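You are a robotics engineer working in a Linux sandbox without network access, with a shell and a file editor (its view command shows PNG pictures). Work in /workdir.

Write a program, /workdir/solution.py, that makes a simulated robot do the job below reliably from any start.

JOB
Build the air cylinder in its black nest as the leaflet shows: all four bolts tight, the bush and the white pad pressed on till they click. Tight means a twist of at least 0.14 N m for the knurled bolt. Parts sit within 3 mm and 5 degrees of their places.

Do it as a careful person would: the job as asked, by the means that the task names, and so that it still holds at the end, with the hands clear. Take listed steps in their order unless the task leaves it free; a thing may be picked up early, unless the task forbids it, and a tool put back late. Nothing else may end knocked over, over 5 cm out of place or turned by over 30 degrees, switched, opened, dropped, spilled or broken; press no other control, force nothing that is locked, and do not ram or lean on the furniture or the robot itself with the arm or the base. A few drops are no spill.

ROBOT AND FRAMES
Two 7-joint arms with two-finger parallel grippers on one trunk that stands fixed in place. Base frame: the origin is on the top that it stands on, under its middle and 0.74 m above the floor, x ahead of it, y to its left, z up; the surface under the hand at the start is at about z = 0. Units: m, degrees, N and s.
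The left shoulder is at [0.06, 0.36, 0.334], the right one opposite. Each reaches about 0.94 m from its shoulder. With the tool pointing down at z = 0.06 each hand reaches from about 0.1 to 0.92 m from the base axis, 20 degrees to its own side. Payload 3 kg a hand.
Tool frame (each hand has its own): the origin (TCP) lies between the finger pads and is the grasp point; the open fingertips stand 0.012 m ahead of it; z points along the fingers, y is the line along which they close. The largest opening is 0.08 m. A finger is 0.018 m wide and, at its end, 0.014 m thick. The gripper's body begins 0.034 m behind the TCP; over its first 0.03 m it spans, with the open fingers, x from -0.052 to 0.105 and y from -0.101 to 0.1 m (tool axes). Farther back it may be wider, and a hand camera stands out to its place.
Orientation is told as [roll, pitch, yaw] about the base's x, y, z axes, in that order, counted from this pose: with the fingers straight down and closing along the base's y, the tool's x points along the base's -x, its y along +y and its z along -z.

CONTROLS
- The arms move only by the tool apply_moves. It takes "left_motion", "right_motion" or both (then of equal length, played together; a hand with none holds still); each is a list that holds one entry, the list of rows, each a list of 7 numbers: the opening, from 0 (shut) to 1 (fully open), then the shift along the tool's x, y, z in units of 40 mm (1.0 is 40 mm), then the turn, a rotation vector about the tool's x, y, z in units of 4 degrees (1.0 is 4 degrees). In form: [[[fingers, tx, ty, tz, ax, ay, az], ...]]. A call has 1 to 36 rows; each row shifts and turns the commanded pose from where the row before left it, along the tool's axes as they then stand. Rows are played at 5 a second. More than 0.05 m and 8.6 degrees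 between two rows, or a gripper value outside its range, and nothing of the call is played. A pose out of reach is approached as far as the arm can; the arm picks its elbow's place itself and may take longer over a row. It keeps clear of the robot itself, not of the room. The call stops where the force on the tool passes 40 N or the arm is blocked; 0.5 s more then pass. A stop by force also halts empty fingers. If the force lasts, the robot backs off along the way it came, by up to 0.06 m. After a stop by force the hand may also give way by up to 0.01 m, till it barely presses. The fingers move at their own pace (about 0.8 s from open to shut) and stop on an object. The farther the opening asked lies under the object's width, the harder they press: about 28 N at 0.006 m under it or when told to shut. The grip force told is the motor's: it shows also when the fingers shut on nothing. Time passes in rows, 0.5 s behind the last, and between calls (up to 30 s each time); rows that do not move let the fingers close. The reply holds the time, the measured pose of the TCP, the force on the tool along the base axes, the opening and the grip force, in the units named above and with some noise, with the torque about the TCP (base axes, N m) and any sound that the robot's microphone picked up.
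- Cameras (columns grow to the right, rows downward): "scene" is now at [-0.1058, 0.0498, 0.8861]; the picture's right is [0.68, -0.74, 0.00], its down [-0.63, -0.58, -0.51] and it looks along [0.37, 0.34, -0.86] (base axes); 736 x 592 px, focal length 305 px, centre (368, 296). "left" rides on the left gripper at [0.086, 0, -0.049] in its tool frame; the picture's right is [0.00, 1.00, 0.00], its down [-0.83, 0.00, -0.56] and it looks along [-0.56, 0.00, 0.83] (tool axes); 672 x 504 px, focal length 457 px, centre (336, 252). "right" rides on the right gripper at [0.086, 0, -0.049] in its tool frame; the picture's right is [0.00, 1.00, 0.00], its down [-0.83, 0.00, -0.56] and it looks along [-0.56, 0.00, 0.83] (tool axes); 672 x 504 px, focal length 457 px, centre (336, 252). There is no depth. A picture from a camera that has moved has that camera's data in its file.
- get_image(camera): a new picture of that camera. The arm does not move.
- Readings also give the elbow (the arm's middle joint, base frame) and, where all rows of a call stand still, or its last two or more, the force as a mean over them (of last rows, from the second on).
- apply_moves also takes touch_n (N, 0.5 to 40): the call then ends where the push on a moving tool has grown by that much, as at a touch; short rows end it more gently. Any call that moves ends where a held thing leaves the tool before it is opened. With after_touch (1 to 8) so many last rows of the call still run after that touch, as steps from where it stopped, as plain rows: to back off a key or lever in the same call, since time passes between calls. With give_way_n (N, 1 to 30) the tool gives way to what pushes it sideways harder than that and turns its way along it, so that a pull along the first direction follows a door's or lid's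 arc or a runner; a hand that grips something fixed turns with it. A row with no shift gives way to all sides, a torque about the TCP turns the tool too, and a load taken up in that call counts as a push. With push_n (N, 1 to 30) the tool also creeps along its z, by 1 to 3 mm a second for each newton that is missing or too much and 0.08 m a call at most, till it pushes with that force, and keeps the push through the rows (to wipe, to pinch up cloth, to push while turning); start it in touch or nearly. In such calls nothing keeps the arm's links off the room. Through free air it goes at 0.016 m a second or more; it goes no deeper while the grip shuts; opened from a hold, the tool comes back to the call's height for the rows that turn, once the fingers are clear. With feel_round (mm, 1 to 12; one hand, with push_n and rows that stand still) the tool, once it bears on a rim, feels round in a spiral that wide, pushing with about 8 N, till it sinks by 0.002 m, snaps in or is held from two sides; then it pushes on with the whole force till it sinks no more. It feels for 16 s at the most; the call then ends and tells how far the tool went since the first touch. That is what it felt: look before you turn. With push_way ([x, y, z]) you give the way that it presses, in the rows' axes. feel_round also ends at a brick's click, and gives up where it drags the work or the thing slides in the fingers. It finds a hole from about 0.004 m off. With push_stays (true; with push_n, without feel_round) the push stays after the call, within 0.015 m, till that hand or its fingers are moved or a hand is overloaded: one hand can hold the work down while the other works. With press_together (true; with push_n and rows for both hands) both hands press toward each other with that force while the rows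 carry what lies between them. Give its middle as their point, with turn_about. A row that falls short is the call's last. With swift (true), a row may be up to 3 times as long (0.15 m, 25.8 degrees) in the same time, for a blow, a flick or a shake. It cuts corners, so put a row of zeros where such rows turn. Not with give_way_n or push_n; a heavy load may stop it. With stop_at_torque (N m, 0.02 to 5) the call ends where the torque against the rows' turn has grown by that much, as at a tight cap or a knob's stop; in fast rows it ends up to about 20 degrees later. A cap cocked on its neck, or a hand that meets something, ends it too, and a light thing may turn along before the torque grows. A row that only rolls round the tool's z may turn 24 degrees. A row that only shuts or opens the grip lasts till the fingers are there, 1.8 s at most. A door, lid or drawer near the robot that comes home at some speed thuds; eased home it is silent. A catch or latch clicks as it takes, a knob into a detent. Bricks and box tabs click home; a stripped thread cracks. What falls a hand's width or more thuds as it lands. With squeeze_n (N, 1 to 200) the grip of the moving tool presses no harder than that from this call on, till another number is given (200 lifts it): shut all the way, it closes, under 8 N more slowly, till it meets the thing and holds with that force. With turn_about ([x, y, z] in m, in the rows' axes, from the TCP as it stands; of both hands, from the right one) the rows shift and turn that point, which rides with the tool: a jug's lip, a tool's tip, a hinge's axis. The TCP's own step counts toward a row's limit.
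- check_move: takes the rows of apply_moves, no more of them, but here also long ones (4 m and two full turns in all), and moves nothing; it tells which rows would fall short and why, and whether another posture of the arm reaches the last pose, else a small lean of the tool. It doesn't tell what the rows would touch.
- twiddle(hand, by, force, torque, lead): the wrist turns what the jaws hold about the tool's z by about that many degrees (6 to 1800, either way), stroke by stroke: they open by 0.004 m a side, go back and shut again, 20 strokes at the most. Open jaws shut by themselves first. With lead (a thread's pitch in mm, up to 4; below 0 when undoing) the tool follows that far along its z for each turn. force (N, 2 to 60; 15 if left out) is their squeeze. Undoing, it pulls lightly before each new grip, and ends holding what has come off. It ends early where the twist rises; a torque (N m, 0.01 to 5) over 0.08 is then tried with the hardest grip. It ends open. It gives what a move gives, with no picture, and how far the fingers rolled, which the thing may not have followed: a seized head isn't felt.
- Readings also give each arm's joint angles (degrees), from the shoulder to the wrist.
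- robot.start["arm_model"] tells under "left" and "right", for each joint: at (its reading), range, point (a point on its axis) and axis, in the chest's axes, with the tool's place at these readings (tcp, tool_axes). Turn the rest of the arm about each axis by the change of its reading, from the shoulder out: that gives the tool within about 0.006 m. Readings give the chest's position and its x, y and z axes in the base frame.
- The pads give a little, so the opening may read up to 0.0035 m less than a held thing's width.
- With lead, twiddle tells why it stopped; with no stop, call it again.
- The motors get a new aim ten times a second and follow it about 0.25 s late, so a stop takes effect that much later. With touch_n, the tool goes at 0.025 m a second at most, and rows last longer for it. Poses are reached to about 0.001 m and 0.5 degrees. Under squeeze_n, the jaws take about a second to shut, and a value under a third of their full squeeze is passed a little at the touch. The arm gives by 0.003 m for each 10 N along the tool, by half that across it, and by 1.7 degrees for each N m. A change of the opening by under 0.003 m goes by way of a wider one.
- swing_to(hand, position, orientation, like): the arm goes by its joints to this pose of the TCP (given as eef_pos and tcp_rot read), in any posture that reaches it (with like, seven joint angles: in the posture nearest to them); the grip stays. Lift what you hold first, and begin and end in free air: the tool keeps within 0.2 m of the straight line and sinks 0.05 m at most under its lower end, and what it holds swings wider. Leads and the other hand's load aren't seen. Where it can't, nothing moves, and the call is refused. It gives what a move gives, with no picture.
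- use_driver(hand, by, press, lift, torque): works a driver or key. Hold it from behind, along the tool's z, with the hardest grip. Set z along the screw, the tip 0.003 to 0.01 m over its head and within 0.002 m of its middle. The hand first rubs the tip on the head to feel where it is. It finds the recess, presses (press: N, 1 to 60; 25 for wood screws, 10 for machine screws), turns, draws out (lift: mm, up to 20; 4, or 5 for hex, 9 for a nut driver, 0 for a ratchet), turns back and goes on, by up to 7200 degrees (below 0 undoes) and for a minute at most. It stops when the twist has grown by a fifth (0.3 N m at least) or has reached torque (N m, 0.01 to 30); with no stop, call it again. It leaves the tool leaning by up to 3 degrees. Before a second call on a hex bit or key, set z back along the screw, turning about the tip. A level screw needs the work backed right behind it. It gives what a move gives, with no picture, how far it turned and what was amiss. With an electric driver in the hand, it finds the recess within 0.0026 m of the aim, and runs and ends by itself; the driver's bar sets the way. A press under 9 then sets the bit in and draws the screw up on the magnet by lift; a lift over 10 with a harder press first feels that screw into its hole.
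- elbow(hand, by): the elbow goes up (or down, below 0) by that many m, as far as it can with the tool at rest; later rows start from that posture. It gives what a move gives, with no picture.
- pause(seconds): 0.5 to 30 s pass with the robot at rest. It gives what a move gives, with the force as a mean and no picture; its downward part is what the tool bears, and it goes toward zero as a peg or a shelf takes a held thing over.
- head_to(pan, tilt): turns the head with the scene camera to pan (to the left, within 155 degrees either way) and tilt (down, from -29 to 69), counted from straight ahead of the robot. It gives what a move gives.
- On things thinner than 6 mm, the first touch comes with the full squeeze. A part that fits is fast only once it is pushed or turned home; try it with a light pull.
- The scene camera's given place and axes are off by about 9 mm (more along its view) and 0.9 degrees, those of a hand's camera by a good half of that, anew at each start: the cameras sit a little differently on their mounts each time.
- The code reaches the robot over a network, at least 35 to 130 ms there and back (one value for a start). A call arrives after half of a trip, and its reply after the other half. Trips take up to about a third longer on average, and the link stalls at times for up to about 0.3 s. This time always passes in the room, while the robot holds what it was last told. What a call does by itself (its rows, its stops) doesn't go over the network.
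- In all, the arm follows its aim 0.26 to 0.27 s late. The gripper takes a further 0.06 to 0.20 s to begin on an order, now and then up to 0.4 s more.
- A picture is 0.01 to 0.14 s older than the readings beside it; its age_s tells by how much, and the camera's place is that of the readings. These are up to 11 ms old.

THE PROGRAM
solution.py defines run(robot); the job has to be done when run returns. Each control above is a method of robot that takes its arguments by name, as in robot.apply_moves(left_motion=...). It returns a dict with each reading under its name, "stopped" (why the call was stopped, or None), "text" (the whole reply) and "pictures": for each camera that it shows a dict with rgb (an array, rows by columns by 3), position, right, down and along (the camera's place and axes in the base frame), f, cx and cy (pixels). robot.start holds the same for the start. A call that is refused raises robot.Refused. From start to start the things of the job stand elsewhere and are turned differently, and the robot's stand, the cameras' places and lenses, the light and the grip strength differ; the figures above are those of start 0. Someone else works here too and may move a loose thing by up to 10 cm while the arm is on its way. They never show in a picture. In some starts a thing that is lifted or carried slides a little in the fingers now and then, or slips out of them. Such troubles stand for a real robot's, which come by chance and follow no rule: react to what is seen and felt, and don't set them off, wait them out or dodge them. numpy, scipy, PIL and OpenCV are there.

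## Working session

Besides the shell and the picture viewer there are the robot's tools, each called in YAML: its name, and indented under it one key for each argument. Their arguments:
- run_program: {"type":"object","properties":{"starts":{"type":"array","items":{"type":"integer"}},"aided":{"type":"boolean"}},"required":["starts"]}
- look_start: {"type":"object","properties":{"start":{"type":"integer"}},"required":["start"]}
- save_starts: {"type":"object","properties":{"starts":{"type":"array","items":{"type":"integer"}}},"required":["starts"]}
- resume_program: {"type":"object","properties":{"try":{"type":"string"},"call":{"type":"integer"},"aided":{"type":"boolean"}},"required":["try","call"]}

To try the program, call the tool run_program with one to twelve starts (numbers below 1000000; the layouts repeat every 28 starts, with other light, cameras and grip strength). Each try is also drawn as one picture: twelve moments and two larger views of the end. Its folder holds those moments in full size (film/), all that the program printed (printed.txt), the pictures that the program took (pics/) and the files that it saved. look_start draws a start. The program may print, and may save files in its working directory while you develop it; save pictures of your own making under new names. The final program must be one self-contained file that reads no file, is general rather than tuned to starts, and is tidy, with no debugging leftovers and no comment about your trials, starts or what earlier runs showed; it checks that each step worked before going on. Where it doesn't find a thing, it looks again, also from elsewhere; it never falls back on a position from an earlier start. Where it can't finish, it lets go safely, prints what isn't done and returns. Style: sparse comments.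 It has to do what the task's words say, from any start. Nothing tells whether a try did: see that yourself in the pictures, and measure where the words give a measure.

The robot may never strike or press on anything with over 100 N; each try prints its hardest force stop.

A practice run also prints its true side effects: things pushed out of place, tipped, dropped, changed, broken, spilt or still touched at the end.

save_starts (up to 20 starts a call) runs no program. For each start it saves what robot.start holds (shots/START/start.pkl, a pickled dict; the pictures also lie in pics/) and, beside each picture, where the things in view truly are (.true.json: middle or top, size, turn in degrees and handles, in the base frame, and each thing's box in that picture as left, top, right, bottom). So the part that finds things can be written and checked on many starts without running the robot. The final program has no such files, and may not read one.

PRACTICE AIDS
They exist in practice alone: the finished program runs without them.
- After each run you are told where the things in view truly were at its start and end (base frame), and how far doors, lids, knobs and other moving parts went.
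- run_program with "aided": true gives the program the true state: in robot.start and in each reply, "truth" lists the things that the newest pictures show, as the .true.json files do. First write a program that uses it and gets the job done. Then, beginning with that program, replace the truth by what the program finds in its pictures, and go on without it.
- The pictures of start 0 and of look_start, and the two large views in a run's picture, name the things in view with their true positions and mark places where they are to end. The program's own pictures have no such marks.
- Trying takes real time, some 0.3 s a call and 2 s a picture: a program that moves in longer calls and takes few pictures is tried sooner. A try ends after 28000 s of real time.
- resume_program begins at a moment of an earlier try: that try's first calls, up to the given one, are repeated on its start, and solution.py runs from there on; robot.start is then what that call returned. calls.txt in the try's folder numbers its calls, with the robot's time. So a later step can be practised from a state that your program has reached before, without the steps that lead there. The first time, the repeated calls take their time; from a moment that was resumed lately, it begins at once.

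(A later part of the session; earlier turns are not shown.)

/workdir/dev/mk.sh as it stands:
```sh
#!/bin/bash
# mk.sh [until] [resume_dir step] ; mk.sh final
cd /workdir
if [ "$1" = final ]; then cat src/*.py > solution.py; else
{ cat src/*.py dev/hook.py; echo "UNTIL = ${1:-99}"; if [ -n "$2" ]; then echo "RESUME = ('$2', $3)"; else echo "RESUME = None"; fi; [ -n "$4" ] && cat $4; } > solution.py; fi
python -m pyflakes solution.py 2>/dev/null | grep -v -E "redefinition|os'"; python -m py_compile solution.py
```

```bash
cd /workdir; cat src/60_plan.py
```

```text
# ---------------------------------------------------------------- choosing grips and postures

# How far below its top, in mm, the fingertips take each part, and how wide it is there.
HOLDS = {"rear head": (12, 58), "cushion ring": (5, 26), "barrel": (22, 38), "piston": (24, 10),
         "magnet ring": (7.5, 28), "spring": (16, 21.5), "front head": (12, 58), "bush": (8, 24),
         "bolt": (14, 17.6), "wiper ring": (7.5, 20), "pad": (11, 22)}
# How far from its foot a fallen part may be taken, where that is not its middle, and how wide it is there.
FALLEN_HOLDS = {"barrel": ((35, 38), (52, 38)), "piston": ((67, 10), (87, 10), (30, 10), (7, 31)),
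                "spring": ((28, 21.5),), "bush": ((17, 24), (2, 16)),
                "bolt": ((115, 17.6), (78, 6), (54, 6), (30, 6), (12, 6))}
PORT_HEIGHT, PORT_ROOM = 0.012, 0.007
FINGER_PLAY, STROKE_PLAY, SHAFT_SLACK = 0.012, 0.005, 0.008
FINGER_END = vec(0.009, 0.014, TIP)
HOVER = 0.07
SLIDE_LENGTHS = (0.22, 0.16, 0.1, 0.06, 0.03)
RELAY_COST, COST_LIMIT = 2.0, 30.0


@dataclass(eq=False)
class Grip:
    """A part as it sits in the tool frame, its width there, how much wider the fingers open,
    and where it ends if they push it as they close."""
    held: Thing
    width: float
    cost: float = 0.0
    play: float = FINGER_PLAY
    pushed: Thing = None

    @property
    def opening(self):
        return min(self.width + self.play, FULL_OPENING)

    @property
    def is_thin(self):
        return self.width <= 0.01

    def tool_for(self, thing, spin):
        axes = rz(spin) @ thing.axes @ self.held.axes.T
        return thing.middle - axes @ self.held.middle, axes

    def reached_from(self, start, cost, play):
        return Grip(start, self.width, self.cost + cost, self.play + play, self.held)

    @cached_property
    def sideways(self):
        """The same with the part off to one side, for a finger to push it to the middle."""
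        room = (FULL_OPENING - self.opening) / 2
        return [self.reached_from(self.held.shifted(vec(0, aside, 0)), 2.5, 2 * abs(aside))
                for aside in (room / 2, -room / 2, room, -room) if abs(aside) > 4 * MM]

    @cache
    def skewed(self, tilt):
        """The same with a lying shaft at an angle, for the fingers to turn it into line."""
        if not self.is_thin or abs(tilt - 90) > 10:
            return []
        up, pivot = self.held.axes @ ry(tilt)[2], self.held.at + self.held.local(TIP * UP)[2] * self.held.axis
        found = [self.reached_from(self.held.shifted(-pivot).carried(pivot, turned(way * angle * up)), 2 + angle / 20,
                                   0.028 * np.tan(np.radians(angle))) for angle in range(12, 69, 8) for way in (1, -1)]
        return [grip for grip in found
                if not grip.held.shape.holds(grip.held.local(hand_balls("left", grip.opening)[:, :3]), -5 * MM).any()]


def grip_at(part, tip, axes, cost, width=None):
    return Grip(part.in_tool(tip - TIP * axes[:, 2], axes), width or HOLDS[part.kind][1] * MM, cost)


@cache
def standing_grips(kind, depth, handicap=0.0):
    height, inset, found = SHAPES[kind].height, min(depth / 2, TIP), []
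    turns = range(0, 360, 90) if kind == "rear head" else [0]
    offsets = [0] if kind == "bolt" else vec(0, 1, -1) * (0.012 if "head" in kind else 3.5 * MM)
    for turn, pitch, offset in itertools.product(turns, range(-60, 61, 6), offsets):
        axes, over_port = tool_axes(turn, pitch), turn % 180 > 0
        corner = inset * np.cos(np.radians(pitch)) + 7.5 * MM * abs(np.sin(np.radians(pitch)))
        contact = max(min(height - depth + corner, height - 2.5 * MM), corner + 1.5 * MM)
        tip = PORT_HEIGHT * UP - PORT_ROOM * axes[:, 2] if over_port else contact * UP + inset * axes[:, 2]
        cost = handicap + 0.5 * over_port + 0.2 * bool(pitch) + abs(pitch) / 40 + bool(offset)
        found.append(grip_at(standing(kind, (0, 0)), tip + offset * rz(turn)[:, 0], axes, cost))
    return sorted(found, key=lambda grip: grip.cost)


def low_grip(part, contact, axes, cost, width):
    """With the fingertips as far past a point as the table allows."""
    inset = (contact[2] - part.floor - 1.5 * MM - FINGER_END[0] * abs(axes[2, 0])) / -axes[2, 2]
    return grip_at(part, contact + min(inset, 5 * MM) * axes[:, 2], axes, cost, width)


@cache
def fallen_grips(kind, tilt):
    """Across the part; at a higher cost, from end to end, or with the palm aslant to pass over the bolt block."""
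    part, found = resting(kind, (0, 0), 0, tilt), []
    over_port = 0.018 * UP * part.shape.is_square * abs(part.axis[0])
    holds = ([(0, part.at + along * MM * part.axis, width * MM) for along, width in FALLEN_HOLDS.get(kind, ())]
             or [(0, part.middle + over_port, None)])
    if kind == "piston":
        holds.append((90, part.at + 7 * MM * part.axis + 0.013 * UP, 0.0135))
    elif kind not in ("spring", "bolt") and abs(tilt - 90) < 25:
        holds.append((90, part.middle + over_port, np.ptp(part.shape.rims[:, :3] @ part.axes[0])))
    for (turn, contact, width), flip, pitch in itertools.product(holds, (0, 180), range(-54, 55, 6)):
        found.append(low_grip(part, contact, tool_axes(turn + flip, pitch), (abs(pitch) + turn) / 80, width))
    for roll, flip in itertools.product((10, -10), (0, 180)) if kind == "bolt" else ():
        (_, head, width), axes = holds[0], turned(vec(roll, 0, 0)) @ tool_axes(flip)
        found.append(replace(grip_at(part, head + 2.5 * MM * axes[:, 2], axes, 3, width), play=8 * MM))
    return sorted(found, key=lambda grip: grip.cost)


def grips(part):
    """The ways to hold a part, the plainest first."""
    if part.is_fallen:
        return fallen_grips(part.kind, round(part.tilt))
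    depth, is_long = HOLDS[part.kind][0] * MM, part.kind in ("barrel", "piston", "spring")
    return standing_grips(part.kind, depth) + (standing_grips(part.kind, 0.011, 2.0) if is_long else [])


def rough_holds(part):
    """Holds that do for drawing a part along: a pinch at any angle, or the shut fingers' lowest point on its top."""
    points = part.balls()[:, :3]
    top = points[points[:, 2] > points[:, 2].max() - MM].mean(0)
    core = top - min(part.shape.radius, (top[2] - part.floor) / 2) * UP
    for yaw, pitch in itertools.product(range(0, 360, 15), range(-42, 43, 14)):
        axes = tool_axes(yaw, pitch)
        along, across, _ = ((points - top) @ rz(yaw)).T
        low, high = np.percentile(across[np.abs(along) < 0.011], (0, 100))
        if high - low < FULL_OPENING - FINGER_PLAY:
            yield low_grip(part, core + axes[:, 1] * (low + high) / 2, axes, 20 * (high - low), high - low)
        for roll in (0, 8, -8, 16, -16, 22, -22) if top[2] - part.floor < 0.04 else ():
            rolled = axes @ turned(vec(roll, 0, 0))
            for aside in [0] if pitch else (0, 6, -6):
                at = top + rolled @ (FINGER_END * np.sign(rolled[2].round(3)) + vec(aside * MM, 0, 0))
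                yield Grip(part.in_tool(at, rolled), 0, 4 + abs(roll) / 20 + abs(aside) / 6, 0)


@dataclass(eq=False)
class Site:
    """Where a part is taken or put: the heights that the hand may come down from, the better first,
    the work that the fingers may come close to, and how far the part is to be turned either way or drawn along."""
    thing: Thing
    rises: tuple
    work: tuple = ()
    spins: tuple = ()
    sweep: float = 0.0
    slide: tuple = (0.0, 0.0, 0.0)


@dataclass
class Stance:
    """A tool pose at a site, reached straight down from a posture that lies higher by the rise."""
    hand: str
    grip: Grip
    site: Site
    at: np.ndarray
    axes: np.ndarray
    rise: float
    posture: np.ndarray
    cost: float

    def gap(self, thing):
        """How near the arm comes to a thing."""
        balls = hand_balls(self.hand, self.grip.opening)
        links = arm_balls(self.hand, lowered(self.hand, self.posture[None], self.rise)[-1, 0])
        centres, radii = np.vstack([placed(balls, self.at, self.axes), links]), np.r_[balls[:, 3], ARM_R]
        return (block_gaps(thing.blocks(), np.linspace(centres, centres + self.site.slide, 9)).min(-1) - radii).min()


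def followed(hand, q, ats, axes):
    """The postures that an arm goes through as its tool follows some poses."""
    passed = []
    for at, goal in zip(ats, axes):
        for _ in range(2):
            J, (p, R) = jacobian(hand, q), tool_pose(hand, q)
            error = np.c_[at - p, np.cross(R, goal, axis=-2).sum(-1) / 2]
            q = q + np.degrees(J.swapaxes(1, 2) @ np.linalg.solve(J @ J.swapaxes(1, 2) + 1e-5 * np.eye(6),
                                                                  error[..., None]))[..., 0]
        passed.append(q)
    return np.array(passed)


def lowered(hand, q, drop):
    at, axes = tool_pose(hand, q[0])
    return followed(hand, q, between(at, at - drop * UP, 0.025), itertools.repeat(axes))


def strain(q):
    """A cost that grows near the joints' limits and away from the plain elbow-up posture."""
    room = np.minimum(q - np.maximum(Q_MIN, (-180, -180, -180, 34, -180, -180, -360)), Q_MAX - q)
    room = (room * (1, 1, 1, 1.6, 1, 1, 0.7)).min(-1)
    cost = 3 * np.clip(1 - room / 20, 0, 1) ** 2 + np.abs(q[..., 2]) / 90 + np.abs(q[..., 4]) / 150
    return np.where(room > 4, cost + 1.5 * (q[..., 5] < 5) + np.maximum(q[..., 3] - 160, 0) / 5, np.inf)


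def crowding(gap, enough):
    return np.where(gap >= 0, 2 * np.clip(1 - gap / enough, 0, 1) ** 2, np.inf)


def cramp(hand, room, grip, site, ats, axes):
    """The cost of the hand's nearness to other things, for each row of poses."""
    balls = hand_balls(hand, grip.opening)
    centres = placed(balls, ats, axes)
    close = np.min([centres[..., 2], *np.moveaxis(block_gaps(site.work, centres), -1, 0)], (0, 2)) - balls[:, 3]
    gap = np.minimum(room.gap(centres, balls[:, 3]).min(1), close[:, balls[:, 2] < -0.035].min(1))
    cost = crowding(gap - 3 * MM, 0.015) + (crowding(close.min(1) - MM, 5 * MM) if site.sweep else 0)
    if grip.pushed and np.isfinite(cost).any():
        pushed = placed(grip.pushed.balls(), ats[:, 0], axes[:, 0]) * (1, 1, 0)
        cost += crowding(room.including(site.work).gap(pushed, 0) + SHAFT_SLACK * grip.is_thin, SHAFT_SLACK)
    return np.where(close.min(1) < 0, np.inf, cost)


def best_stance(hand, room, grip, site, limit=COST_LIMIT):
    """The cheapest stance with that grip; None if none is under the limit."""
    spins = site.spins or np.arange(0, 360, site.thing.symmetry or 7.5)
    middle = int(np.ceil(site.sweep / 13 + norm(site.slide) / 0.02))
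    shares = np.linspace(-1, 1, 2 * middle + 1)
    ats, axes = grip.tool_for(site.thing, np.add.outer(spins, shares * site.sweep))
    if limit <= grip.cost or axes[0, 0, 2, 2] > -0.15:
        return None
    ats, best = ats + np.outer(np.maximum(shares, 0), site.slide), None
    cramps = cramp(hand, room, grip, site, ats, axes)
    for (extra, rise), k in itertools.product(enumerate(site.rises), np.argsort(cramps)):
        cost, pose = grip.cost + cramps[k] + 1.5 * extra, (ats[k, middle], axes[k, middle])
        q = postures(hand, pose[0] + rise * UP, pose[1], 3.0) if cost < limit else np.zeros((0, 7))
        q = q[cost + strain(q) + 0.2 < limit]
        if not len(q):
            continue
        passed = lowered(hand, q, rise)
        costs = cost + room.dislike(hand, q) + np.abs(np.diff(passed, axis=0)).max((0, 2)) / 20
        swept = [followed(hand, passed[-1], ats[k, middle::way], axes[k, middle::way])[-1] for way in (1, -1) if middle]
        passed = np.array([passed[0], passed[len(passed) // 2], passed[-1], *swept])
        costs += strain(passed).max(0) * (2 if site.sweep else 1)
        passed, costs = passed[:, costs < limit], costs[costs < limit]
        if len(costs):
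            costs += crowding(room.including(site.work).spare(hand, passed).min(0), 0.025)
            if costs.min() < limit:
                limit = costs.min()
                best = Stance(hand, grip, site, *pose, rise, passed[0, costs.argmin()], limit)
    return best


@dataclass
class Move:
    """One carry of a part, or without a put, a draw along the table. Its cost includes what has to follow.
    A bolt may be taken only to rake another part."""
    take: Stance
    put: Stance = None
    cost: float = 0.0
    raked: Thing = None


class Planner:
    """Plans the moves of one part, in the rooms that the two arms have."""

    def __init__(self, rooms, work):
        self.rooms, self.work, self.known = rooms, work, {}

    def site(self, thing, any_yaw=False):
        near = block_gaps(self.work, thing.middle * (1, 1, 0)) < 0
        clear = max([0, *np.array(self.work)[near, 6] - thing.floor]) + 0.015
        low = HOVER if thing.kind == "bolt" else HOLDS[thing.kind][0] * MM + 0.018
        rises = sorted({max(HOVER, clear), max(low, clear)}, reverse=True)
        return Site(thing, rises, self.work, range(0, 360, 15) if any_yaw else ())

    def stance(self, hand, grip, site, limit):
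        case = hand, grip, site.thing, *site.slide
        stance, tried = self.known.get(case, (None, 0))
        if not stance and limit > tried:
            stance = best_stance(hand, self.rooms[hand], grip, site, limit)
            self.known[case] = stance, limit
        return stance if stance and stance.cost < limit else None

    def cheapest(self, choices, limit=COST_LIMIT):
        best = None
        for hand, grip, site in choices:
            best = self.stance(hand, grip, site, best.cost if best else limit) or best
        return best

    def lift(self, hand, grip, site, limit):
        part = site.thing
        approaches = [grip, *grip.sideways, *grip.skewed(round(part.tilt))] if part.is_low or part.is_fallen else [grip]
        return self.cheapest(((hand, approach, site) for approach in approaches), limit)

    def lifts(self, part, limit):
        """The ways to take a part, as (grip, stance)."""
        site = self.site(part)
        for grip, hand in itertools.product(grips(part), HANDS):
            if take := self.lift(hand, grip, site, limit):
                limit = limit if part.is_fallen else min(limit, take.cost + 3)
                yield grip, take

    def is_handy(self, part, limit):
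        site = self.site(part)
        return any(self.stance(hand, grip, site, limit) for grip in grips(part) if grip.cost < 1 for hand in HANDS)

    def direct(self, part, goal, limit=COST_LIMIT):
        best, site = None, self.site(part)
        for grip, hand in itertools.product(grips(part), HANDS):
            put = self.stance(hand, grip, goal, limit - grip.cost)
            if take := put and self.lift(hand, grip, site, limit - put.cost):
                limit = take.cost + put.cost
                best = Move(take, put, limit)
        return best

    def relay(self, part, spots, goal=None, limit=COST_LIMIT):
        """To the one of the free spots from which the goal is reached best."""
        lifts, best = sorted(self.lifts(part, limit - RELAY_COST), key=lambda lift: lift[1].cost), None
        if goal:
            spots = [spot.moved(vec(0, 0, 0, yaw * UP)) for spot in spots for yaw in range(0, spot.symmetry or 1, 30)]
        for spot in spots if lifts else ():
            cost, site = RELAY_COST + abs(wrap(spot.tilt, 90)) / 8, self.site(spot, any_yaw=not goal)
            if goal:
                onward = self.direct(spot, goal, limit - cost - lifts[0][1].cost)
                cost += onward.cost if onward else np.inf
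            for grip, take in lifts:
                if put := self.stance(take.hand, grip, site, limit - cost - take.cost):
                    limit = cost + take.cost + put.cost
                    best = Move(take, put, limit)
        return best

    def slides(self, part):
        """Free ways along the table, first the short ones that lead into the open without rolling."""
        floor = self.rooms["left"].including(self.work)
        slides = np.vstack([length * rz(part.yaw + np.arange(0, 360, 15))[..., 0] for length in SLIDE_LENGTHS])
        gaps = floor.gap(np.linspace(0, slides, 9, axis=1)[:, :, None] + part.balls()[:, :3] * (1, 1, 0), 0)
        rolling = norm(np.cross(unit(slides), part.axis))
        order = np.argsort(0.2 * norm(slides) + 0.1 * rolling - np.minimum(gaps[:, -1], 0.055))
        return [slides[k] for k in order if gaps[k].min() >= min(gaps[k, 0], 5 * MM) - 2 * MM * part.is_fallen]

    def escapes(self, part):
        """Slides to where a part is handy, then to where it can be taken at all; at last, their beginnings."""
        slides, found = self.slides(part), {}
        for is_good in partial(self.is_handy, limit=6), lambda moved: any(self.lifts(moved, 9)):
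            for k, slide in enumerate(slides):
                if k not in found and len(found) < 16 and is_good(part.shifted(slide)):
                    yield found.setdefault(k, slide)
            slides = slides[:16]
        yield from (0.04 * unit(slide) for slide in found.values() if norm(slide) > 0.05)

    def holds(self, part):
        site = replace(self.site(part), spins=[0])
        found = [best_stance(hand, self.rooms[hand], hold, site, 12) for hold in rough_holds(part) for hand in HANDS]
        return sorted(filter(None, found), key=lambda stance: stance.cost)[:60]

    def draw(self, holds, slide):
        best = self.cheapest(((hold.hand, hold.grip, replace(hold.site, slide=slide)) for hold in holds
                              if hold.grip.opening or not hold.site.thing.rolls(slide)), 12)
        return best and Move(best)

    def rake(self, part, slide, bolt, around):
        best, heading = None, np.degrees(np.arctan2(slide[1], slide[0]))
        bounds = replace(self.rooms["left"], blocks=FOOT_ZONES, clutter=None)
        for roll, lean, aside in itertools.product((0, 40, -40, 80, -80), (40.0, 52.0), (0, 20, -20, 40, -40)):
            pose = behind(part, unit(slide), rz(heading + aside) @ ry(lean) @ rz(roll))
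            swept = np.linspace(0, slide, 9)[:, None] + pose.balls()[:, :3]
            if block_gaps(around, swept).min() > 3 * MM and bounds.gap(swept, 0).min() > 0:
                best = self.direct(bolt, replace(self.site(pose), slide=slide), best.cost - 1 if best else 12) or best
        return best and replace(best, raked=part)


def behind(part, way, axes):
    """A leaning bolt with its tip just over the table, ready to push a low part that way."""
    tips = vec(part.middle[:2], 4.5 * MM) - np.arange(0, 0.09, MM / 2)[:, None] * way
    gaps = block_gaps(part.blocks(), tips[:, None] + np.arange(0, 0.07, MM)[:, None] * axes[:, 2]).min((1, 2))
    return Thing("bolt", tips[np.argmax(gaps > 5.5 * MM)], axes)


def turning_stance(rooms, site, heading, depth, sweeps):
    """The stance for the longest strokes on a bolt that lies in that heading from the rod."""
    best, limit = None, COST_LIMIT
    for sweep, grip, hand in itertools.product(sweeps, standing_grips("bolt", depth), HANDS):
        spins = [heading + side + aside for side in (0, 180) for aside in range(sweep - 50, 51 - sweep, 10)]
        grip = replace(grip, cost=4 * grip.cost + 100 / sweep, play=STROKE_PLAY)
        if stance := best_stance(hand, rooms[hand], grip, replace(site, spins=spins, sweep=sweep), limit):
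            best, limit = stance, stance.cost
    return best


def righting_tilts(part):
    """The tilts at which a fallen part may be set down, for it to tip the rest of a quarter turn back."""
    steady = 0.6 * np.degrees(np.arctan2(part.shape.radius, part.shape.height / 2))
    if part.tilt > 135:
        return [90, 99, 108] + [114, 119] * (not part.shape.is_square)
    if part.kind == "bolt" or part.kind == "bush" and part.tilt > 45:
        return []
    return [tilt for tilt in (0, 8, 16, 26, 34) if tilt <= steady * part.is_fallen]


def free_spots(room, part, ys, tilts):
    """Some places on the table, well apart, with room for a part and the hand."""
    points = grid((0.16, 0.47), ys, 0.01).reshape(-1, 1, 3)
    gap = room.gap(points + 5 * MM * UP, part.size if max(tilts, default=0) > 45 else part.shape.radius)
    merit = np.minimum(gap, 0.04) + 0.5 * np.minimum(room.gap(points + 0.1 * UP, 0), 0.13)
    merit[gap < 0.015] = 0
    spots = []
    while len(spots) < 10 and merit.max() > 0:
        spots.append(points[merit.argmax(), 0])
        merit[norm(points[:, 0] - spots[-1]) < 0.07] = 0
    return [resting(part.kind, spot, 0, tilt) for tilt in tilts for spot in spots]
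```

```bash
cd /workdir; cat dev/dry.py | head -60; dev/mk.sh 99; (OMP_NUM_THREADS=1 timeout 400 python dev/dry.py 8 13 > /tmp/dry_a.txt 2>&1 &) ; OMP_NUM_THREADS=1 timeout 400 python dev/dry.py 10 16 > /tmp/dry_b.txt 2>&1; sleep 5; cut -c1-200 /tmp/dry_a.txt | grep -v direct | tail -30; cut -c1-200 /tmp/dry_b.txt | tail -50
```

```text
# kinematic dry run of the planner and path finder
exec(open('/workdir/dev/lib.py').read())
class Fake:
    class Refused(Exception): pass
    def __init__(s): s.start={}; s.n=0; [s.start.update(s.rep(h,PARKED)) for h in HANDS]
    def rep(s,h,q):
        p,R=tool_pose(h,vec(q)); return {h+'_joint angles':vec(q),h+'_eef_pos':p,h+'_tcp_rot':Rotation.from_matrix(R@DOWN).as_euler('xyz',degrees=True),h+'_width':.06,'stopped':None}
    def swing_to(s,hand,like,**k): s.n+=1; s.__dict__.setdefault('Q',[]).append(vec(like)); return s.rep(hand,like)
class Out:
    def append(s,x): print(x,end=' ',flush=True)
for n in map(int,sys.argv[1:]):
    base,T=scenec(n); base.left_wall+=.005; f=Fake(); job=Job(f); job.base=base; job.built={'nest':T[0]}; job.fixtures=[T[-1]]; job.loose=T[1:-1]; out=Out(); print(n,end=' '); t0=time.time(); tp=0
    for step in STEPS:
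        for _ in range(5):
            try: t1=time.time(); m=job.forestall(step) or job.plan(step); tp+=time.time()-t1
            except Trouble: out.append('NONE-'+step.kind); job.loose.remove([t for t in job.loose if t.kind==step.kind][0]); break
            if not m.put: out.append(f'DRAW{m.take.grip.opening*1000:.0f}-{step.kind}{m.take.site.slide*1000}{m.take.hand[0]}{m.take.cost:.0f}'); m.take.site.thing.at+=m.take.site.slide; continue
            if any(m.put.site.slide): out.append(f'HOOK-{step.kind}{m.put.site.slide*1000}{m.take.hand[0]}{m.take.cost:.0f}/{m.put.cost:.0f}'); m.raked.at+=m.put.site.slide; continue
            arm=job.arms[m.take.hand]; final=m.put.site.thing.at[2]==step.release*MM; p=round(np.degrees(np.arcsin(m.take.grip.held.axis[0])))
            s=f"{arm.hand[0]}{p or ''}{'A'*(m.take.grip is not m.put.grip)}{'X'*int(m.put.grip.cost>1.15+abs(p)/40-.2*(p==0))}:{m.take.cost:.0f}/{m.put.cost:.0f}"
            try: job.swing(arm.hand,m.take.posture)
            except Trouble: s+='NOPATH1'; arm.readings.update(f.rep(arm.hand,m.take.posture))
            job.loose.remove(m.take.site.thing); arm.held=m.put.grip.held; f.Q=[arm.q]
            try: job.swing(arm.hand,m.put.posture)
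            except Trouble: s+='NOPATH2'; arm.readings.update(f.rep(arm.hand,m.put.posture))
            s+='(%d,%.0f)'%(len(f.Q)-1,max([0]+[arm.held.carried(*tool_pose(arm.hand,(a+b)/2)).tilt for a,b in zip(f.Q,f.Q[1:])]))
            arm.held=None; out.append(s if final else f'[{m.take.site.thing.kind[:4]} {s}]')
            if final: break
            job.loose.append(m.put.grip.held.carried(m.put.at,m.put.axes))
        job.built[step.name]=job.place_of(step,step.seat)
    print('swings',f.n,'cpu',round(tp),round(time.time()-t0-tp),flush=True)
8 r24:3/2(9,0) HOOK-cushion ring[ 96.59 -25.88   0.  ]r1/5 l-12:5/3(15,28) r:0/0(3,0) r-24:1/1(5,0) l42:3/2(6,0) r:0/1(6,0) r30:2/2(12,0) r6:1/1(7,0) r:0/0(5,0) r:0/0(4,0) r:0/0(4,0) r:0/0(7,0) r:0/0(
13 r24:2/1(3,0) r-12:1/1(4,0) l24:1/1(4,0) r-18:1/1(5,1) HOOK-magnet ring[60.  0.  0.]l1/4 l-12:5/4(12,22) l60:3/2(6,1) r12:1/2(6,0) r6:1/1(8,0) r:0/0(6,0) r:0/0(6,0) r:0/0(3,0) r:0/0(6,0) r:0/0(8,0) 
10 r:1/2(7,0) HOOK-cushion ring[ 113.14 -113.14    0.  ]l1/4 r:3/0(7,0) r-18:1/1(4,0) r:0/0(4,0) l-18:4/2(12,0) l24:1/1(5,0) r24:2/2(8,0) r:1/0(9,0) r:0/0(6,0) r:0/0(4,0) r:0/0(4,0) r:0/0(8,0) r:1/0(1
16 l18:3/2(6,0) [cush l-6:7/1(20,58)] r:0/0(9,0) r-30:3/1(5,0) r:0/0(8,0) HOOK-magnet ring[ 96.59 -25.88   0.  ]l0/2 l36:6/1(19,38) r-12:1/1(5,0) r30:2/2(8,0) r:0/0(5,0) r:0/0(7,0) r:0/0(5,0) r:0/0(3,
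```

```bash
cd /workdir; dev/mk.sh final; cp solution.py data/final_v2.py; rm -rf data/src_034; cp -r src data/src_034; grep -n -E "truth|open\(|pickle|import " solution.py; wc -l solution.py
```

```text
5:import itertools
6:from collections import Counter
7:from contextlib import suppress
8:from dataclasses import dataclass, replace
9:from functools import cache, cached_property, partial
11:import cv2
12:import numpy as np
13:from scipy import ndimage
14:from scipy.spatial.transform import Rotation
2479 solution.py
```

run_program:
  starts: [316,318,321,324,276,277,278,279,280,281,282,283]

```text
start 316: the program ran to its end; ended at 1678 s after 1104 calls; force stops 0; side effects: none; picture: runs/034_start316/film.png
truly, at the start (base frame, m): rear head middle [0.268, 0.312, 0.012], turned 72.0 degrees; cylinder barrel middle [0.356, 0.334, 0.035], turned 64.0 degrees; piston middle [0.388, 0.434, 0.056], turned 70.0 degrees; magnet ring middle [0.324, 0.478, 0.005], turned 142.0 degrees; return spring middle [0.186, 0.128, 0.02], turned -78.0 degrees; front head middle [0.095, 0.112, 0.011], turned -150.0 degrees; wiper ring middle [0.189, 0.194, 0.005], turned 72.0 degrees; guide bush middle [0.342, -0.067, 0.011], turned 174.0 degrees; clamp pad middle [0.422, 0.173, 0.011], turned 143.0 degrees; knurled bolt middle [0.399, 0.12, 0.067], turned 102.0 degrees; knurled bolt middle [0.408, 0.075, 0.067], turned 102.0 degrees; knurled bolt middle [0.418, 0.031, 0.067], turned 102.0 degrees; knurled bolt middle [0.429, -0.013, 0.067], turned 102.0 degrees; bolt block middle [0.413, 0.053, 0.028], turned -78.0 degrees; spark guard middle [0.36, -0.157, 0.029], turned -86.0 degrees; leaflet middle [0.574, 0.287, 0.133], turned -88.0 degrees
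truly, at the end (base frame, m): rear head middle [0.322, 0.215, 0.02], turned -89.0 degrees; cylinder barrel middle [0.33, 0.215, 0.061], turned 79.0 degrees; piston middle [0.33, 0.215, 0.088], turned 56.0 degrees; magnet ring middle [0.331, 0.215, 0.051], turned 143.0 degrees; return spring middle [0.331, 0.215, 0.075], turned -151.0 degrees; front head middle [0.33, 0.215, 0.101], turned -90.0 degrees; wiper ring middle [0.33, 0.215, 0.126], turned 44.0 degrees; guide bush middle [0.33, 0.215, 0.111], turned 145.0 degrees; clamp pad middle [0.33, 0.215, 0.143], turned -179.0 degrees; knurled bolt middle [0.352, 0.194, 0.079], turned 80.0 degrees; knurled bolt middle [0.308, 0.236, 0.079], turned 113.0 degrees; knurled bolt middle [0.309, 0.193, 0.079], turned 5.0 degrees; knurled bolt middle [0.351, 0.237, 0.079], turned 67.0 degrees

start 318: the program ran to its end; ended at 1947 s after 1222 calls; force stops 0; side effects: none; picture: runs/034_start318/film.png
truly, at the start (base frame, m): rear head middle [0.198, 0.219, 0.012], turned 118.0 degrees; cylinder barrel middle [0.294, 0.435, 0.035], turned -91.0 degrees; piston middle [0.445, 0.258, 0.056], turned 46.0 degrees; return spring middle [0.392, 0.413, 0.02], turned -155.0 degrees; front head middle [0.308, 0.17, 0.011], turned 100.0 degrees; wiper ring middle [0.083, 0.08, 0.005], turned 38.0 degrees; guide bush middle [0.16, 0.099, 0.011], turned -163.0 degrees; clamp pad middle [0.24, 0.126, 0.011], turned -27.0 degrees; knurled bolt middle [0.409, 0.131, 0.067], turned 88.0 degrees; knurled bolt middle [0.407, 0.085, 0.067], turned 88.0 degrees; knurled bolt middle [0.406, 0.04, 0.067], turned 88.0 degrees; knurled bolt middle [0.405, -0.005, 0.067], turned 88.0 degrees; bolt block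 middle [0.407, 0.062, 0.028], turned -92.0 degrees; spark guard middle [0.36, -0.107, 0.029], turned -86.0 degrees; leaflet middle [0.594, 0.305, 0.133], turned -90.0 degrees; end stop middle [0.3, -0.125, 0.018], turned 90.0 degrees
truly, at the end (base frame, m): rear head middle [0.322, 0.265, 0.02], turned -90.0 degrees; cylinder barrel middle [0.33, 0.265, 0.061], turned 168.0 degrees; piston middle [0.33, 0.265, 0.088], turned 95.0 degrees; magnet ring middle [0.329, 0.265, 0.051], turned 5.0 degrees; return spring middle [0.328, 0.269, 0.075], turned -163.0 degrees; front head middle [0.33, 0.265, 0.101], turned 0.0 degrees; clamp pad middle [0.33, 0.265, 0.143], turned -42.0 degrees; knurled bolt middle [0.351, 0.243, 0.079], turned 89.0 degrees; knurled bolt middle [0.351, 0.286, 0.079], turned 14.0 degrees; knurled bolt middle [0.308, 0.243, 0.079], turned -8.0 degrees; knurled bolt middle [0.308, 0.286, 0.079], turned -7.0 degrees
the barrel is no longer where it was
the bolt has left the fingers

start 321: the program ran to its end; ended at 1769 s after 1192 calls; force stops 0; side effects: none; picture: runs/034_start321/film.png
truly, at the start (base frame, m): rear head middle [0.42, 0.372, 0.012], turned -94.0 degrees; cushion ring middle [0.155, 0.228, 0.005], turned -127.0 degrees; cylinder barrel middle [0.32, 0.471, 0.035], turned 124.0 degrees; piston middle [0.243, 0.378, 0.056], turned -177.0 degrees; front head middle [0.284, 0.083, 0.011], turned 133.0 degrees; wiper ring middle [0.196, 0.158, 0.005], turned 173.0 degrees; guide bush middle [0.367, -0.045, 0.011], turned -108.0 degrees; clamp pad middle [0.152, 0.141, 0.011], turned -141.0 degrees; knurled bolt middle [0.382, 0.151, 0.067], turned 112.0 degrees; knurled bolt middle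 [0.399, 0.109, 0.067], turned 112.0 degrees; knurled bolt middle [0.416, 0.067, 0.067], turned 112.0 degrees; knurled bolt middle [0.434, 0.025, 0.067], turned 112.0 degrees; bolt block middle [0.408, 0.088, 0.028], turned -68.0 degrees; leaflet middle [0.593, 0.278, 0.133], turned -90.0 degrees; spark guard middle [0.36, -0.107, 0.029], turned -86.0 degrees; end stop middle [0.3, -0.125, 0.018], turned 90.0 degrees
truly, at the end (base frame, m): rear head middle [0.323, 0.265, 0.02], turned -90.0 degrees; cylinder barrel middle [0.33, 0.265, 0.061], turned 93.0 degrees; piston middle [0.33, 0.265, 0.088], turned 71.0 degrees; magnet ring middle [0.331, 0.265, 0.051], turned -77.0 degrees; return spring middle [0.332, 0.269, 0.075], turned -106.0 degrees; front head middle [0.33, 0.265, 0.101], turned -90.0 degrees; wiper ring middle [0.33, 0.265, 0.126], turned 28.0 degrees; clamp pad middle [0.33, 0.265, 0.143], turned -179.0 degrees; knurled bolt middle [0.309, 0.287, 0.079], turned 95.0 degrees; knurled bolt middle [0.352, 0.287, 0.079], turned 31.0 degrees; knurled bolt middle [0.352, 0.244, 0.079], turned 119.0 degrees; knurled bolt middle [0.309, 0.244, 0.079], turned -53.0 degrees

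start 324: the program ran to its end; ended at 1974 s after 1285 calls; force stops 0; side effects: none; picture: runs/034_start324/film.png
truly, at the start (base frame, m): rear head middle [0.389, 0.438, 0.012], turned 176.0 degrees; piston middle [0.446, 0.261, 0.056], turned -63.0 degrees; return spring middle [0.287, 0.397, 0.02], turned 100.0 degrees; front head middle [0.128, 0.041, 0.011], turned 1.0 degrees; wiper ring middle [0.51, 0.062, 0.005], turned 11.0 degrees; guide bush middle [0.291, 0.121, 0.011], turned -143.0 degrees; clamp pad middle [0.452, 0.002, 0.011], turned 1.0 degrees; knurled bolt middle [0.422, 0.187, 0.067], turned 79.0 degrees; knurled bolt middle [0.412, 0.142, 0.067], turned 79.0 degrees; knurled bolt middle [0.404, 0.098, 0.067], turned 79.0 degrees; knurled bolt middle [0.396, 0.053, 0.067], turned 79.0 degrees; bolt block middle [0.408, 0.12, 0.028], turned -101.0 degrees; spark guard middle [0.36, -0.107, 0.029], turned -86.0 degrees; leaflet middle [0.591, 0.307, 0.133], turned -92.0 degrees; end stop middle [0.3, -0.125, 0.018], turned 90.0 degrees
truly, at the end (base frame, m): rear head middle [0.323, 0.265, 0.02], turned -90.0 degrees; cylinder barrel middle [0.331, 0.266, 0.061], turned 34.0 degrees; piston middle [0.331, 0.266, 0.088], turned 133.0 degrees; front head middle [0.331, 0.265, 0.101], turned 90.0 degrees; wiper ring middle [0.331, 0.265, 0.126], turned 76.0 degrees; guide bush middle [0.331, 0.265, 0.111], turned -143.0 degrees; clamp pad middle [0.331, 0.266, 0.143], turned 69.0 degrees; knurled bolt middle [0.352, 0.244, 0.079], turned -92.0 degrees; knurled bolt middle [0.352, 0.287, 0.079], turned -10.0 degrees; knurled bolt middle [0.309, 0.287, 0.079], turned 139.0 degrees; knurled bolt middle [0.309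, 0.244, 0.079], turned 50.0 degrees
the barrel is no longer where it was
the right arm cannot get where it should

start 276: the program ran to its end; ended at 1722 s after 1086 calls; force stops 0; side effects: none; picture: runs/034_start276/film.png
truly, at the start (base frame, m): rear head middle [0.214, 0.321, 0.012], turned -176.0 degrees; cushion ring middle [0.248, 0.183, 0.005], turned -3.0 degrees; piston middle [0.351, 0.578, 0.056], turned 174.0 degrees; front head middle [0.356, 0.483, 0.011], turned 8.0 degrees; clamp pad middle [0.457, 0.414, 0.011], turned 38.0 degrees; knurled bolt middle [0.378, 0.229, 0.067], turned 106.0 degrees; knurled bolt middle [0.39, 0.185, 0.067], turned 106.0 degrees; knurled bolt middle [0.403, 0.142, 0.067], turned 106.0 degrees; knurled bolt middle [0.417, 0.099, 0.067], turned 106.0 degrees; leaflet middle [0.584, -0.31, 0.133], turned -90.0 degrees; leaflet middle [0.594, 0.405, 0.133], turned -90.0 degrees; thumb nut middle [0.355, -0.398, 0.01], turned 90.0 degrees; thumb nut middle [0.355, -0.46, 0.01], turned 90.0 degrees; clamp collar middle [0.29, -0.397, 0.005], turned 90.0 degrees; clamp collar middle [0.29, -0.449, 0.005], turned 90.0 degrees; strap clamp middle [0.214, -0.394, 0.005], turned -92.0 degrees
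truly, at the end (base frame, m): rear head middle [0.322, 0.365, 0.02], turned -91.0 degrees; cylinder barrel middle [0.33, 0.365, 0.061], turned 166.0 degrees; front head middle [0.33, 0.365, 0.101], turned 179.0 degrees; wiper ring middle [0.33, 0.365, 0.126], turned 32.0 degrees; guide bush middle [0.33, 0.365, 0.111], turned -37.0 degrees; clamp pad middle [0.33, 0.365, 0.143], turned -82.0 degrees; knurled bolt middle [0.309, 0.387, 0.079], turned 139.0 degrees; knurled bolt middle [0.308, 0.344, 0.079], turned 50.0 degrees; knurled bolt middle [0.351, 0.343, 0.079], turned 112.0 degrees; knurled bolt middle [0.352, 0.386, 0.079], turned 77.0 degrees
the front head is no longer where it was

start 277: the program ran to its end; ended at 1633 s after 1058 calls; force stops 0; side effects: none; picture: runs/034_start277/film.png
truly, at the start (base frame, m): rear head middle [0.218, 0.401, 0.012], turned 176.0 degrees; cushion ring middle [0.437, 0.355, 0.005], turned 147.0 degrees; cylinder barrel middle [0.402, 0.166, 0.035], turned 88.0 degrees; piston middle [0.244, 0.251, 0.056], turned 180.0 degrees; magnet ring middle [0.35, 0.516, 0.005], turned 55.0 degrees; return spring middle [0.286, 0.51, 0.02], turned 148.0 degrees; front head middle [0.187, 0.139, 0.011], turned 177.0 degrees; wiper ring middle [0.465, 0.074, 0.005], turned 62.0 degrees; guide bush middle [0.385, 0.328, 0.011], turned -62.0 degrees; clamp pad middle [0.525, 0.023, 0.011], turned 49.0 degrees; knurled bolt middle [0.325, 0.099, 0.067], turned 124.0 degrees; knurled bolt middle [0.35, 0.061, 0.067], turned 124.0 degrees; knurled bolt middle [0.376, 0.023, 0.067], turned 124.0 degrees; knurled bolt middle [0.402, -0.014, 0.067], turned 124.0 degrees; leaflet middle [0.594, 0.305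, 0.133], turned -90.0 degrees; bolt block middle [0.363, 0.042, 0.028], turned -56.0 degrees
truly, at the end (base frame, m): rear head middle [0.323, 0.266, 0.02], turned -90.0 degrees; cylinder barrel middle [0.331, 0.266, 0.061], turned 10.0 degrees; piston middle [0.33, 0.266, 0.088], turned 135.0 degrees; magnet ring middle [0.33, 0.266, 0.051], turned 85.0 degrees; return spring middle [0.331, 0.27, 0.075], turned 136.0 degrees; front head middle [0.331, 0.266, 0.101], turned 180.0 degrees; guide bush middle [0.331, 0.266, 0.111], turned 179.0 degrees; clamp pad middle [0.331, 0.266, 0.143], turned 12.0 degrees; knurled bolt middle [0.309, 0.244, 0.079], turned 180.0 degrees; knurled bolt middle [0.352, 0.244, 0.079], turned 127.0 degrees; knurled bolt middle [0.352, 0.287, 0.079], turned -26.0 degrees; knurled bolt middle [0.309, 0.287, 0.079], turned 142.0 degrees
the barrel is no longer where it was
the barrel has left the fingers
the bolt has left the fingers

start 278: the program ran to its end; ended at 1657 s after 1092 calls; force stops 0; side effects: none; picture: runs/034_start278/film.png
truly, at the start (base frame, m): rear head middle [0.326, 0.404, 0.012], turned 180.0 degrees; cushion ring middle [0.217, 0.247, 0.005], turned 92.0 degrees; cylinder barrel middle [0.414, 0.418, 0.035], turned -147.0 degrees; piston middle [0.238, 0.501, 0.056], turned 156.0 degrees; magnet ring middle [0.452, 0.221, 0.005], turned 9.0 degrees; return spring middle [0.418, 0.359, 0.02], turned -116.0 degrees; front head middle [0.086, 0.129, 0.011], turned -179.0 degrees; wiper ring middle [0.216, 0.149, 0.005], turned 145.0 degrees; guide bush middle [0.393, -0.035, 0.011], turned 96.0 degrees; clamp pad middle [0.298, -0.095, 0.011], turned -18.0 degrees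; knurled bolt middle [0.431, 0.16, 0.067], turned 64.0 degrees; knurled bolt middle [0.41, 0.119, 0.067], turned 64.0 degrees; knurled bolt middle [0.39, 0.078, 0.067], turned 64.0 degrees; knurled bolt middle [0.371, 0.037, 0.067], turned 64.0 degrees; bolt block middle [0.4, 0.098, 0.028], turned -116.0 degrees; leaflet middle [0.589, 0.225, 0.133], turned -91.0 degrees
truly, at the end (base frame, m): rear head middle [0.322, 0.215, 0.02], turned -91.0 degrees; cylinder barrel middle [0.33, 0.215, 0.061], turned 69.0 degrees; front head middle [0.33, 0.215, 0.101], turned 89.0 degrees; wiper ring middle [0.33, 0.215, 0.126], turned 161.0 degrees; clamp pad middle [0.33, 0.215, 0.143], turned -33.0 degrees; knurled bolt middle [0.309, 0.237, 0.079], turned 120.0 degrees; knurled bolt middle [0.308, 0.194, 0.079], turned -11.0 degrees; knurled bolt middle [0.352, 0.236, 0.079], turned 48.0 degrees; knurled bolt middle [0.351, 0.193, 0.079], turned 67.0 degrees
the spring has left the fingers
the front head is no longer where it was

start 279: the program ran to its end; ended at 2044 s after 1296 calls; force stops 0; side effects: none; picture: runs/034_start279/film.png
truly, at the start (base frame, m): rear head middle [0.227, 0.677, 0.012], turned 29.0 degrees; cushion ring middle [0.395, 0.746, 0.005], turned -75.0 degrees; cylinder barrel middle [0.381, 0.588, 0.035], turned 111.0 degrees; piston middle [0.312, 0.74, 0.056], turned 157.0 degrees; magnet ring middle [0.23, 0.479, 0.005], turned 111.0 degrees; return spring middle [0.231, 0.283, 0.02], turned 108.0 degrees; front head middle [0.424, 0.482, 0.011], turned 144.0 degrees; guide bush middle [0.246, 0.221, 0.011], turned -131.0 degrees; clamp pad middle [0.148, 0.584, 0.011], turned -115.0 degrees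; knurled bolt middle [0.361, 0.296, 0.067], turned 69.0 degrees; knurled bolt middle [0.345, 0.253, 0.067], turned 69.0 degrees; knurled bolt middle [0.329, 0.211, 0.067], turned 69.0 degrees; knurled bolt middle [0.314, 0.168, 0.067], turned 69.0 degrees; spark guard middle [0.36, 0.093, 0.029], turned -86.0 degrees; leaflet middle [0.584, -0.21, 0.133], turned -90.0 degrees; end stop middle [0.3, 0.075, 0.018], turned 90.0 degrees
truly, at the end (base frame, m): rear head middle [0.322, 0.465, 0.02], turned -91.0 degrees; cylinder barrel middle [0.33, 0.465, 0.061], turned 99.0 degrees; front head middle [0.33, 0.465, 0.101], turned 179.0 degrees; wiper ring middle [0.33, 0.465, 0.126], turned -64.0 degrees; guide bush middle [0.33, 0.465, 0.111], turned -110.0 degrees; clamp pad middle [0.33, 0.465, 0.143], turned -145.0 degrees; knurled bolt middle [0.351, 0.443, 0.079], turned 44.0 degrees; knurled bolt middle [0.308, 0.444, 0.079], turned 46.0 degrees; knurled bolt middle [0.309, 0.487, 0.083], turned 67.0 degrees; knurled bolt middle [0.352, 0.486, 0.079], turned 139.0 degrees
the bolt 4 does not get tight

start 280: the program ran to its end; ended at 2239 s after 1409 calls; force stops 0; side effects: none; picture: runs/034_start280/film.png
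truly, at the start (base frame, m): cushion ring middle [0.42, 0.61, 0.005], turned 142.0 degrees; cylinder barrel middle [0.265, 0.58, 0.035], turned 174.0 degrees; piston middle [0.357, 0.616, 0.056], turned -27.0 degrees; return spring middle [0.358, 0.563, 0.02], turned -76.0 degrees; wiper ring middle [0.192, 0.305, 0.005], turned -6.0 degrees; guide bush middle [0.433, 0.4, 0.011], turned -18.0 degrees; clamp pad middle [0.269, 0.267, 0.011], turned -99.0 degrees; knurled bolt middle [0.358, 0.328, 0.067], turned 103.0 degrees; knurled bolt middle [0.368, 0.283, 0.067], turned 103.0 degrees; knurled bolt middle [0.378, 0.24, 0.067], turned 103.0 degrees; knurled bolt middle [0.389, 0.196, 0.067], turned 103.0 degrees; leaflet middle [0.587, 0.552, 0.133], turned -91.0 degrees; spark guard middle [0.36, 0.093, 0.029], turned -86.0 degrees; leaflet middle [0.584, -0.21, 0.133], turned -90.0 degrees; end stop middle [0.3, 0.075, 0.018], turned 90.0 degrees; bolt block middle [0.373, 0.262, 0.028], turned -77.0 degrees
truly, at the end (base frame, m): rear head middle [0.322, 0.465, 0.02], turned -90.0 degrees; cylinder barrel middle [0.33, 0.465, 0.061], turned 159.0 degrees; piston middle [0.331, 0.465, 0.088], turned -89.0 degrees; front head middle [0.33, 0.465, 0.101], turned 0.0 degrees; guide bush middle [0.33, 0.465, 0.111], turned -50.0 degrees; clamp pad middle [0.33, 0.465, 0.143], turned -76.0 degrees; knurled bolt middle [0.351, 0.444, 0.079], turned 92.0 degrees; knurled bolt middle [0.309, 0.487, 0.081], turned 172.0 degrees; knurled bolt middle [0.308, 0.444, 0.079], turned 71.0 degrees; knurled bolt middle [0.352, 0.487, 0.079], turned 155.0 degrees
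the bolt has left the fingers
the bolt 4 does not get tight
the bolt 4 does not get tight
the bolt 4 does not get tight

start 281: the program ran to its end; ended at 2292 s after 1398 calls; force stops 0; side effects: none; picture: runs/034_start281/film.png
truly, at the start (base frame, m): rear head middle [0.236, 0.728, 0.012], turned -114.0 degrees; cushion ring middle [0.21, 0.54, 0.005], turned -4.0 degrees; cylinder barrel middle [0.254, 0.377, 0.035], turned 100.0 degrees; piston middle [0.409, 0.472, 0.056], turned 145.0 degrees; magnet ring middle [0.158, 0.578, 0.005], turned -30.0 degrees; return spring middle [0.467, 0.5, 0.02], turned 68.0 degrees; front head middle [0.339, 0.606, 0.011], turned -167.0 degrees; wiper ring middle [0.11, 0.504, 0.005], turned 156.0 degrees; guide bush middle [0.48, 0.187, 0.011], turned -5.0 degrees; clamp pad middle [0.312, 0.35, 0.011], turned 23.0 degrees; knurled bolt middle [0.366, 0.351, 0.067], turned 99.0 degrees; knurled bolt middle [0.373, 0.306, 0.067], turned 99.0 degrees; knurled bolt middle [0.381, 0.262, 0.067], turned 99.0 degrees; knurled bolt middle [0.389, 0.217, 0.067], turned 99.0 degrees; spark guard middle [0.36, 0.093, 0.029], turned -86.0 degrees; leaflet middle [0.584, -0.21, 0.133], turned -90.0 degrees
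truly, at the end (base frame, m): rear head middle [0.323, 0.465, 0.02], turned -90.0 degrees; cylinder barrel middle [0.331, 0.465, 0.061], turned 56.0 degrees; piston middle [0.331, 0.465, 0.088], turned 148.0 degrees; front head middle [0.331, 0.465, 0.101], turned 180.0 degrees; wiper ring middle [0.331, 0.465, 0.126], turned 90.0 degrees; guide bush middle [0.331, 0.465, 0.111], turned 18.0 degrees; clamp pad middle [0.331, 0.465, 0.143], turned 77.0 degrees; knurled bolt middle [0.309, 0.487, 0.079], turned 88.0 degrees; knurled bolt middle [0.309, 0.444, 0.079], turned 78.0 degrees; knurled bolt middle [0.352, 0.444, 0.079], turned 91.0 degrees; knurled bolt middle [0.352, 0.487, 0.079], turned 132.0 degrees

start 282: the program ran to its end; ended at 2048 s after 1296 calls; force stops 0; side effects: none; picture: runs/034_start282/film.png
truly, at the start (base frame, m): rear head middle [0.195, 0.287, 0.012], turned 168.0 degrees; cushion ring middle [0.296, 0.318, 0.005], turned 153.0 degrees; cylinder barrel middle [0.415, 0.682, 0.035], turned 105.0 degrees; return spring middle [0.456, 0.5, 0.02], turned 10.0 degrees; wiper ring middle [0.264, 0.22, 0.005], turned -3.0 degrees; guide bush middle [0.421, 0.403, 0.011], turned -36.0 degrees; clamp pad middle [0.339, 0.568, 0.011], turned 46.0 degrees; knurled bolt middle [0.391, 0.34, 0.067], turned 114.0 degrees; knurled bolt middle [0.41, 0.298, 0.067], turned 114.0 degrees; knurled bolt middle [0.428, 0.257, 0.067], turned 114.0 degrees; knurled bolt middle [0.448, 0.216, 0.067], turned 114.0 degrees; leaflet middle [0.598, 0.493, 0.133], turned -90.0 degrees; leaflet middle [0.584, -0.21, 0.133], turned -90.0 degrees; spark guard middle [0.36, 0.093, 0.029], turned -86.0 degrees; end stop middle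 [0.3, 0.075, 0.018], turned 90.0 degrees; bolt block middle [0.419, 0.278, 0.028], turned -66.0 degrees
truly, at the end (base frame, m): rear head middle [0.322, 0.465, 0.02], turned -90.0 degrees; cylinder barrel middle [0.33, 0.465, 0.061], turned 149.0 degrees; front head middle [0.33, 0.465, 0.101], turned 179.0 degrees; wiper ring middle [0.33, 0.464, 0.126], turned -138.0 degrees; guide bush middle [0.33, 0.465, 0.111], turned -75.0 degrees; clamp pad middle [0.33, 0.465, 0.143], turned 24.0 degrees; knurled bolt middle [0.309, 0.486, 0.083], turned 177.0 degrees; knurled bolt middle [0.308, 0.443, 0.079], turned 93.0 degrees; knurled bolt middle [0.351, 0.443, 0.079], turned 92.0 degrees; knurled bolt middle [0.352, 0.486, 0.079], turned 156.0 degrees
the bolt 4 does not get tight
the left arm cannot get where it should

start 283: the program ran to its end; ended at 2102 s after 1319 calls; force stops 0; side effects: none; picture: runs/034_start283/film.png
truly, at the start (base frame, m): rear head middle [0.382, 0.493, 0.012], turned 140.0 degrees; cushion ring middle [0.425, 0.604, 0.005], turned 62.0 degrees; magnet ring middle [0.49, 0.607, 0.005], turned -172.0 degrees; return spring middle [0.284, 0.529, 0.02], turned 138.0 degrees; front head middle [0.251, 0.249, 0.011], turned -73.0 degrees; wiper ring middle [0.161, 0.229, 0.005], turned -22.0 degrees; guide bush middle [0.085, 0.228, 0.011], turned -25.0 degrees; clamp pad middle [0.277, 0.139, 0.011], turned -75.0 degrees; knurled bolt middle [0.397, 0.202, 0.067], turned 77.0 degrees; knurled bolt middle [0.386, 0.157, 0.067], turned 77.0 degrees; knurled bolt middle [0.376, 0.113, 0.067], turned 77.0 degrees; knurled bolt middle [0.366, 0.069, 0.067], turned 77.0 degrees; leaflet middle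 [0.574, 0.347, 0.133], turned -89.0 degrees; bolt block middle [0.381, 0.135, 0.028], turned -103.0 degrees; spark guard middle [0.36, -0.007, 0.029], turned -86.0 degrees; end stop middle [0.3, -0.025, 0.018], turned 90.0 degrees
truly, at the end (base frame, m): rear head middle [0.322, 0.365, 0.02], turned -90.0 degrees; cylinder barrel middle [0.33, 0.365, 0.061], turned -93.0 degrees; piston middle [0.33, 0.365, 0.088], turned -68.0 degrees; magnet ring middle [0.33, 0.366, 0.051], turned 178.0 degrees; return spring middle [0.332, 0.368, 0.075], turned 105.0 degrees; front head middle [0.33, 0.365, 0.101], turned 179.0 degrees; clamp pad middle [0.33, 0.365, 0.143], turned -68.0 degrees; knurled bolt middle [0.308, 0.387, 0.079], turned -171.0 degrees; knurled bolt middle [0.308, 0.344, 0.079], turned 146.0 degrees; knurled bolt middle [0.351, 0.386, 0.079], turned 74.0 degrees; knurled bolt middle [0.351, 0.343, 0.079], turned -43.0 degrees
the magnet ring is no longer where it was
the bush is not seen in its place
```

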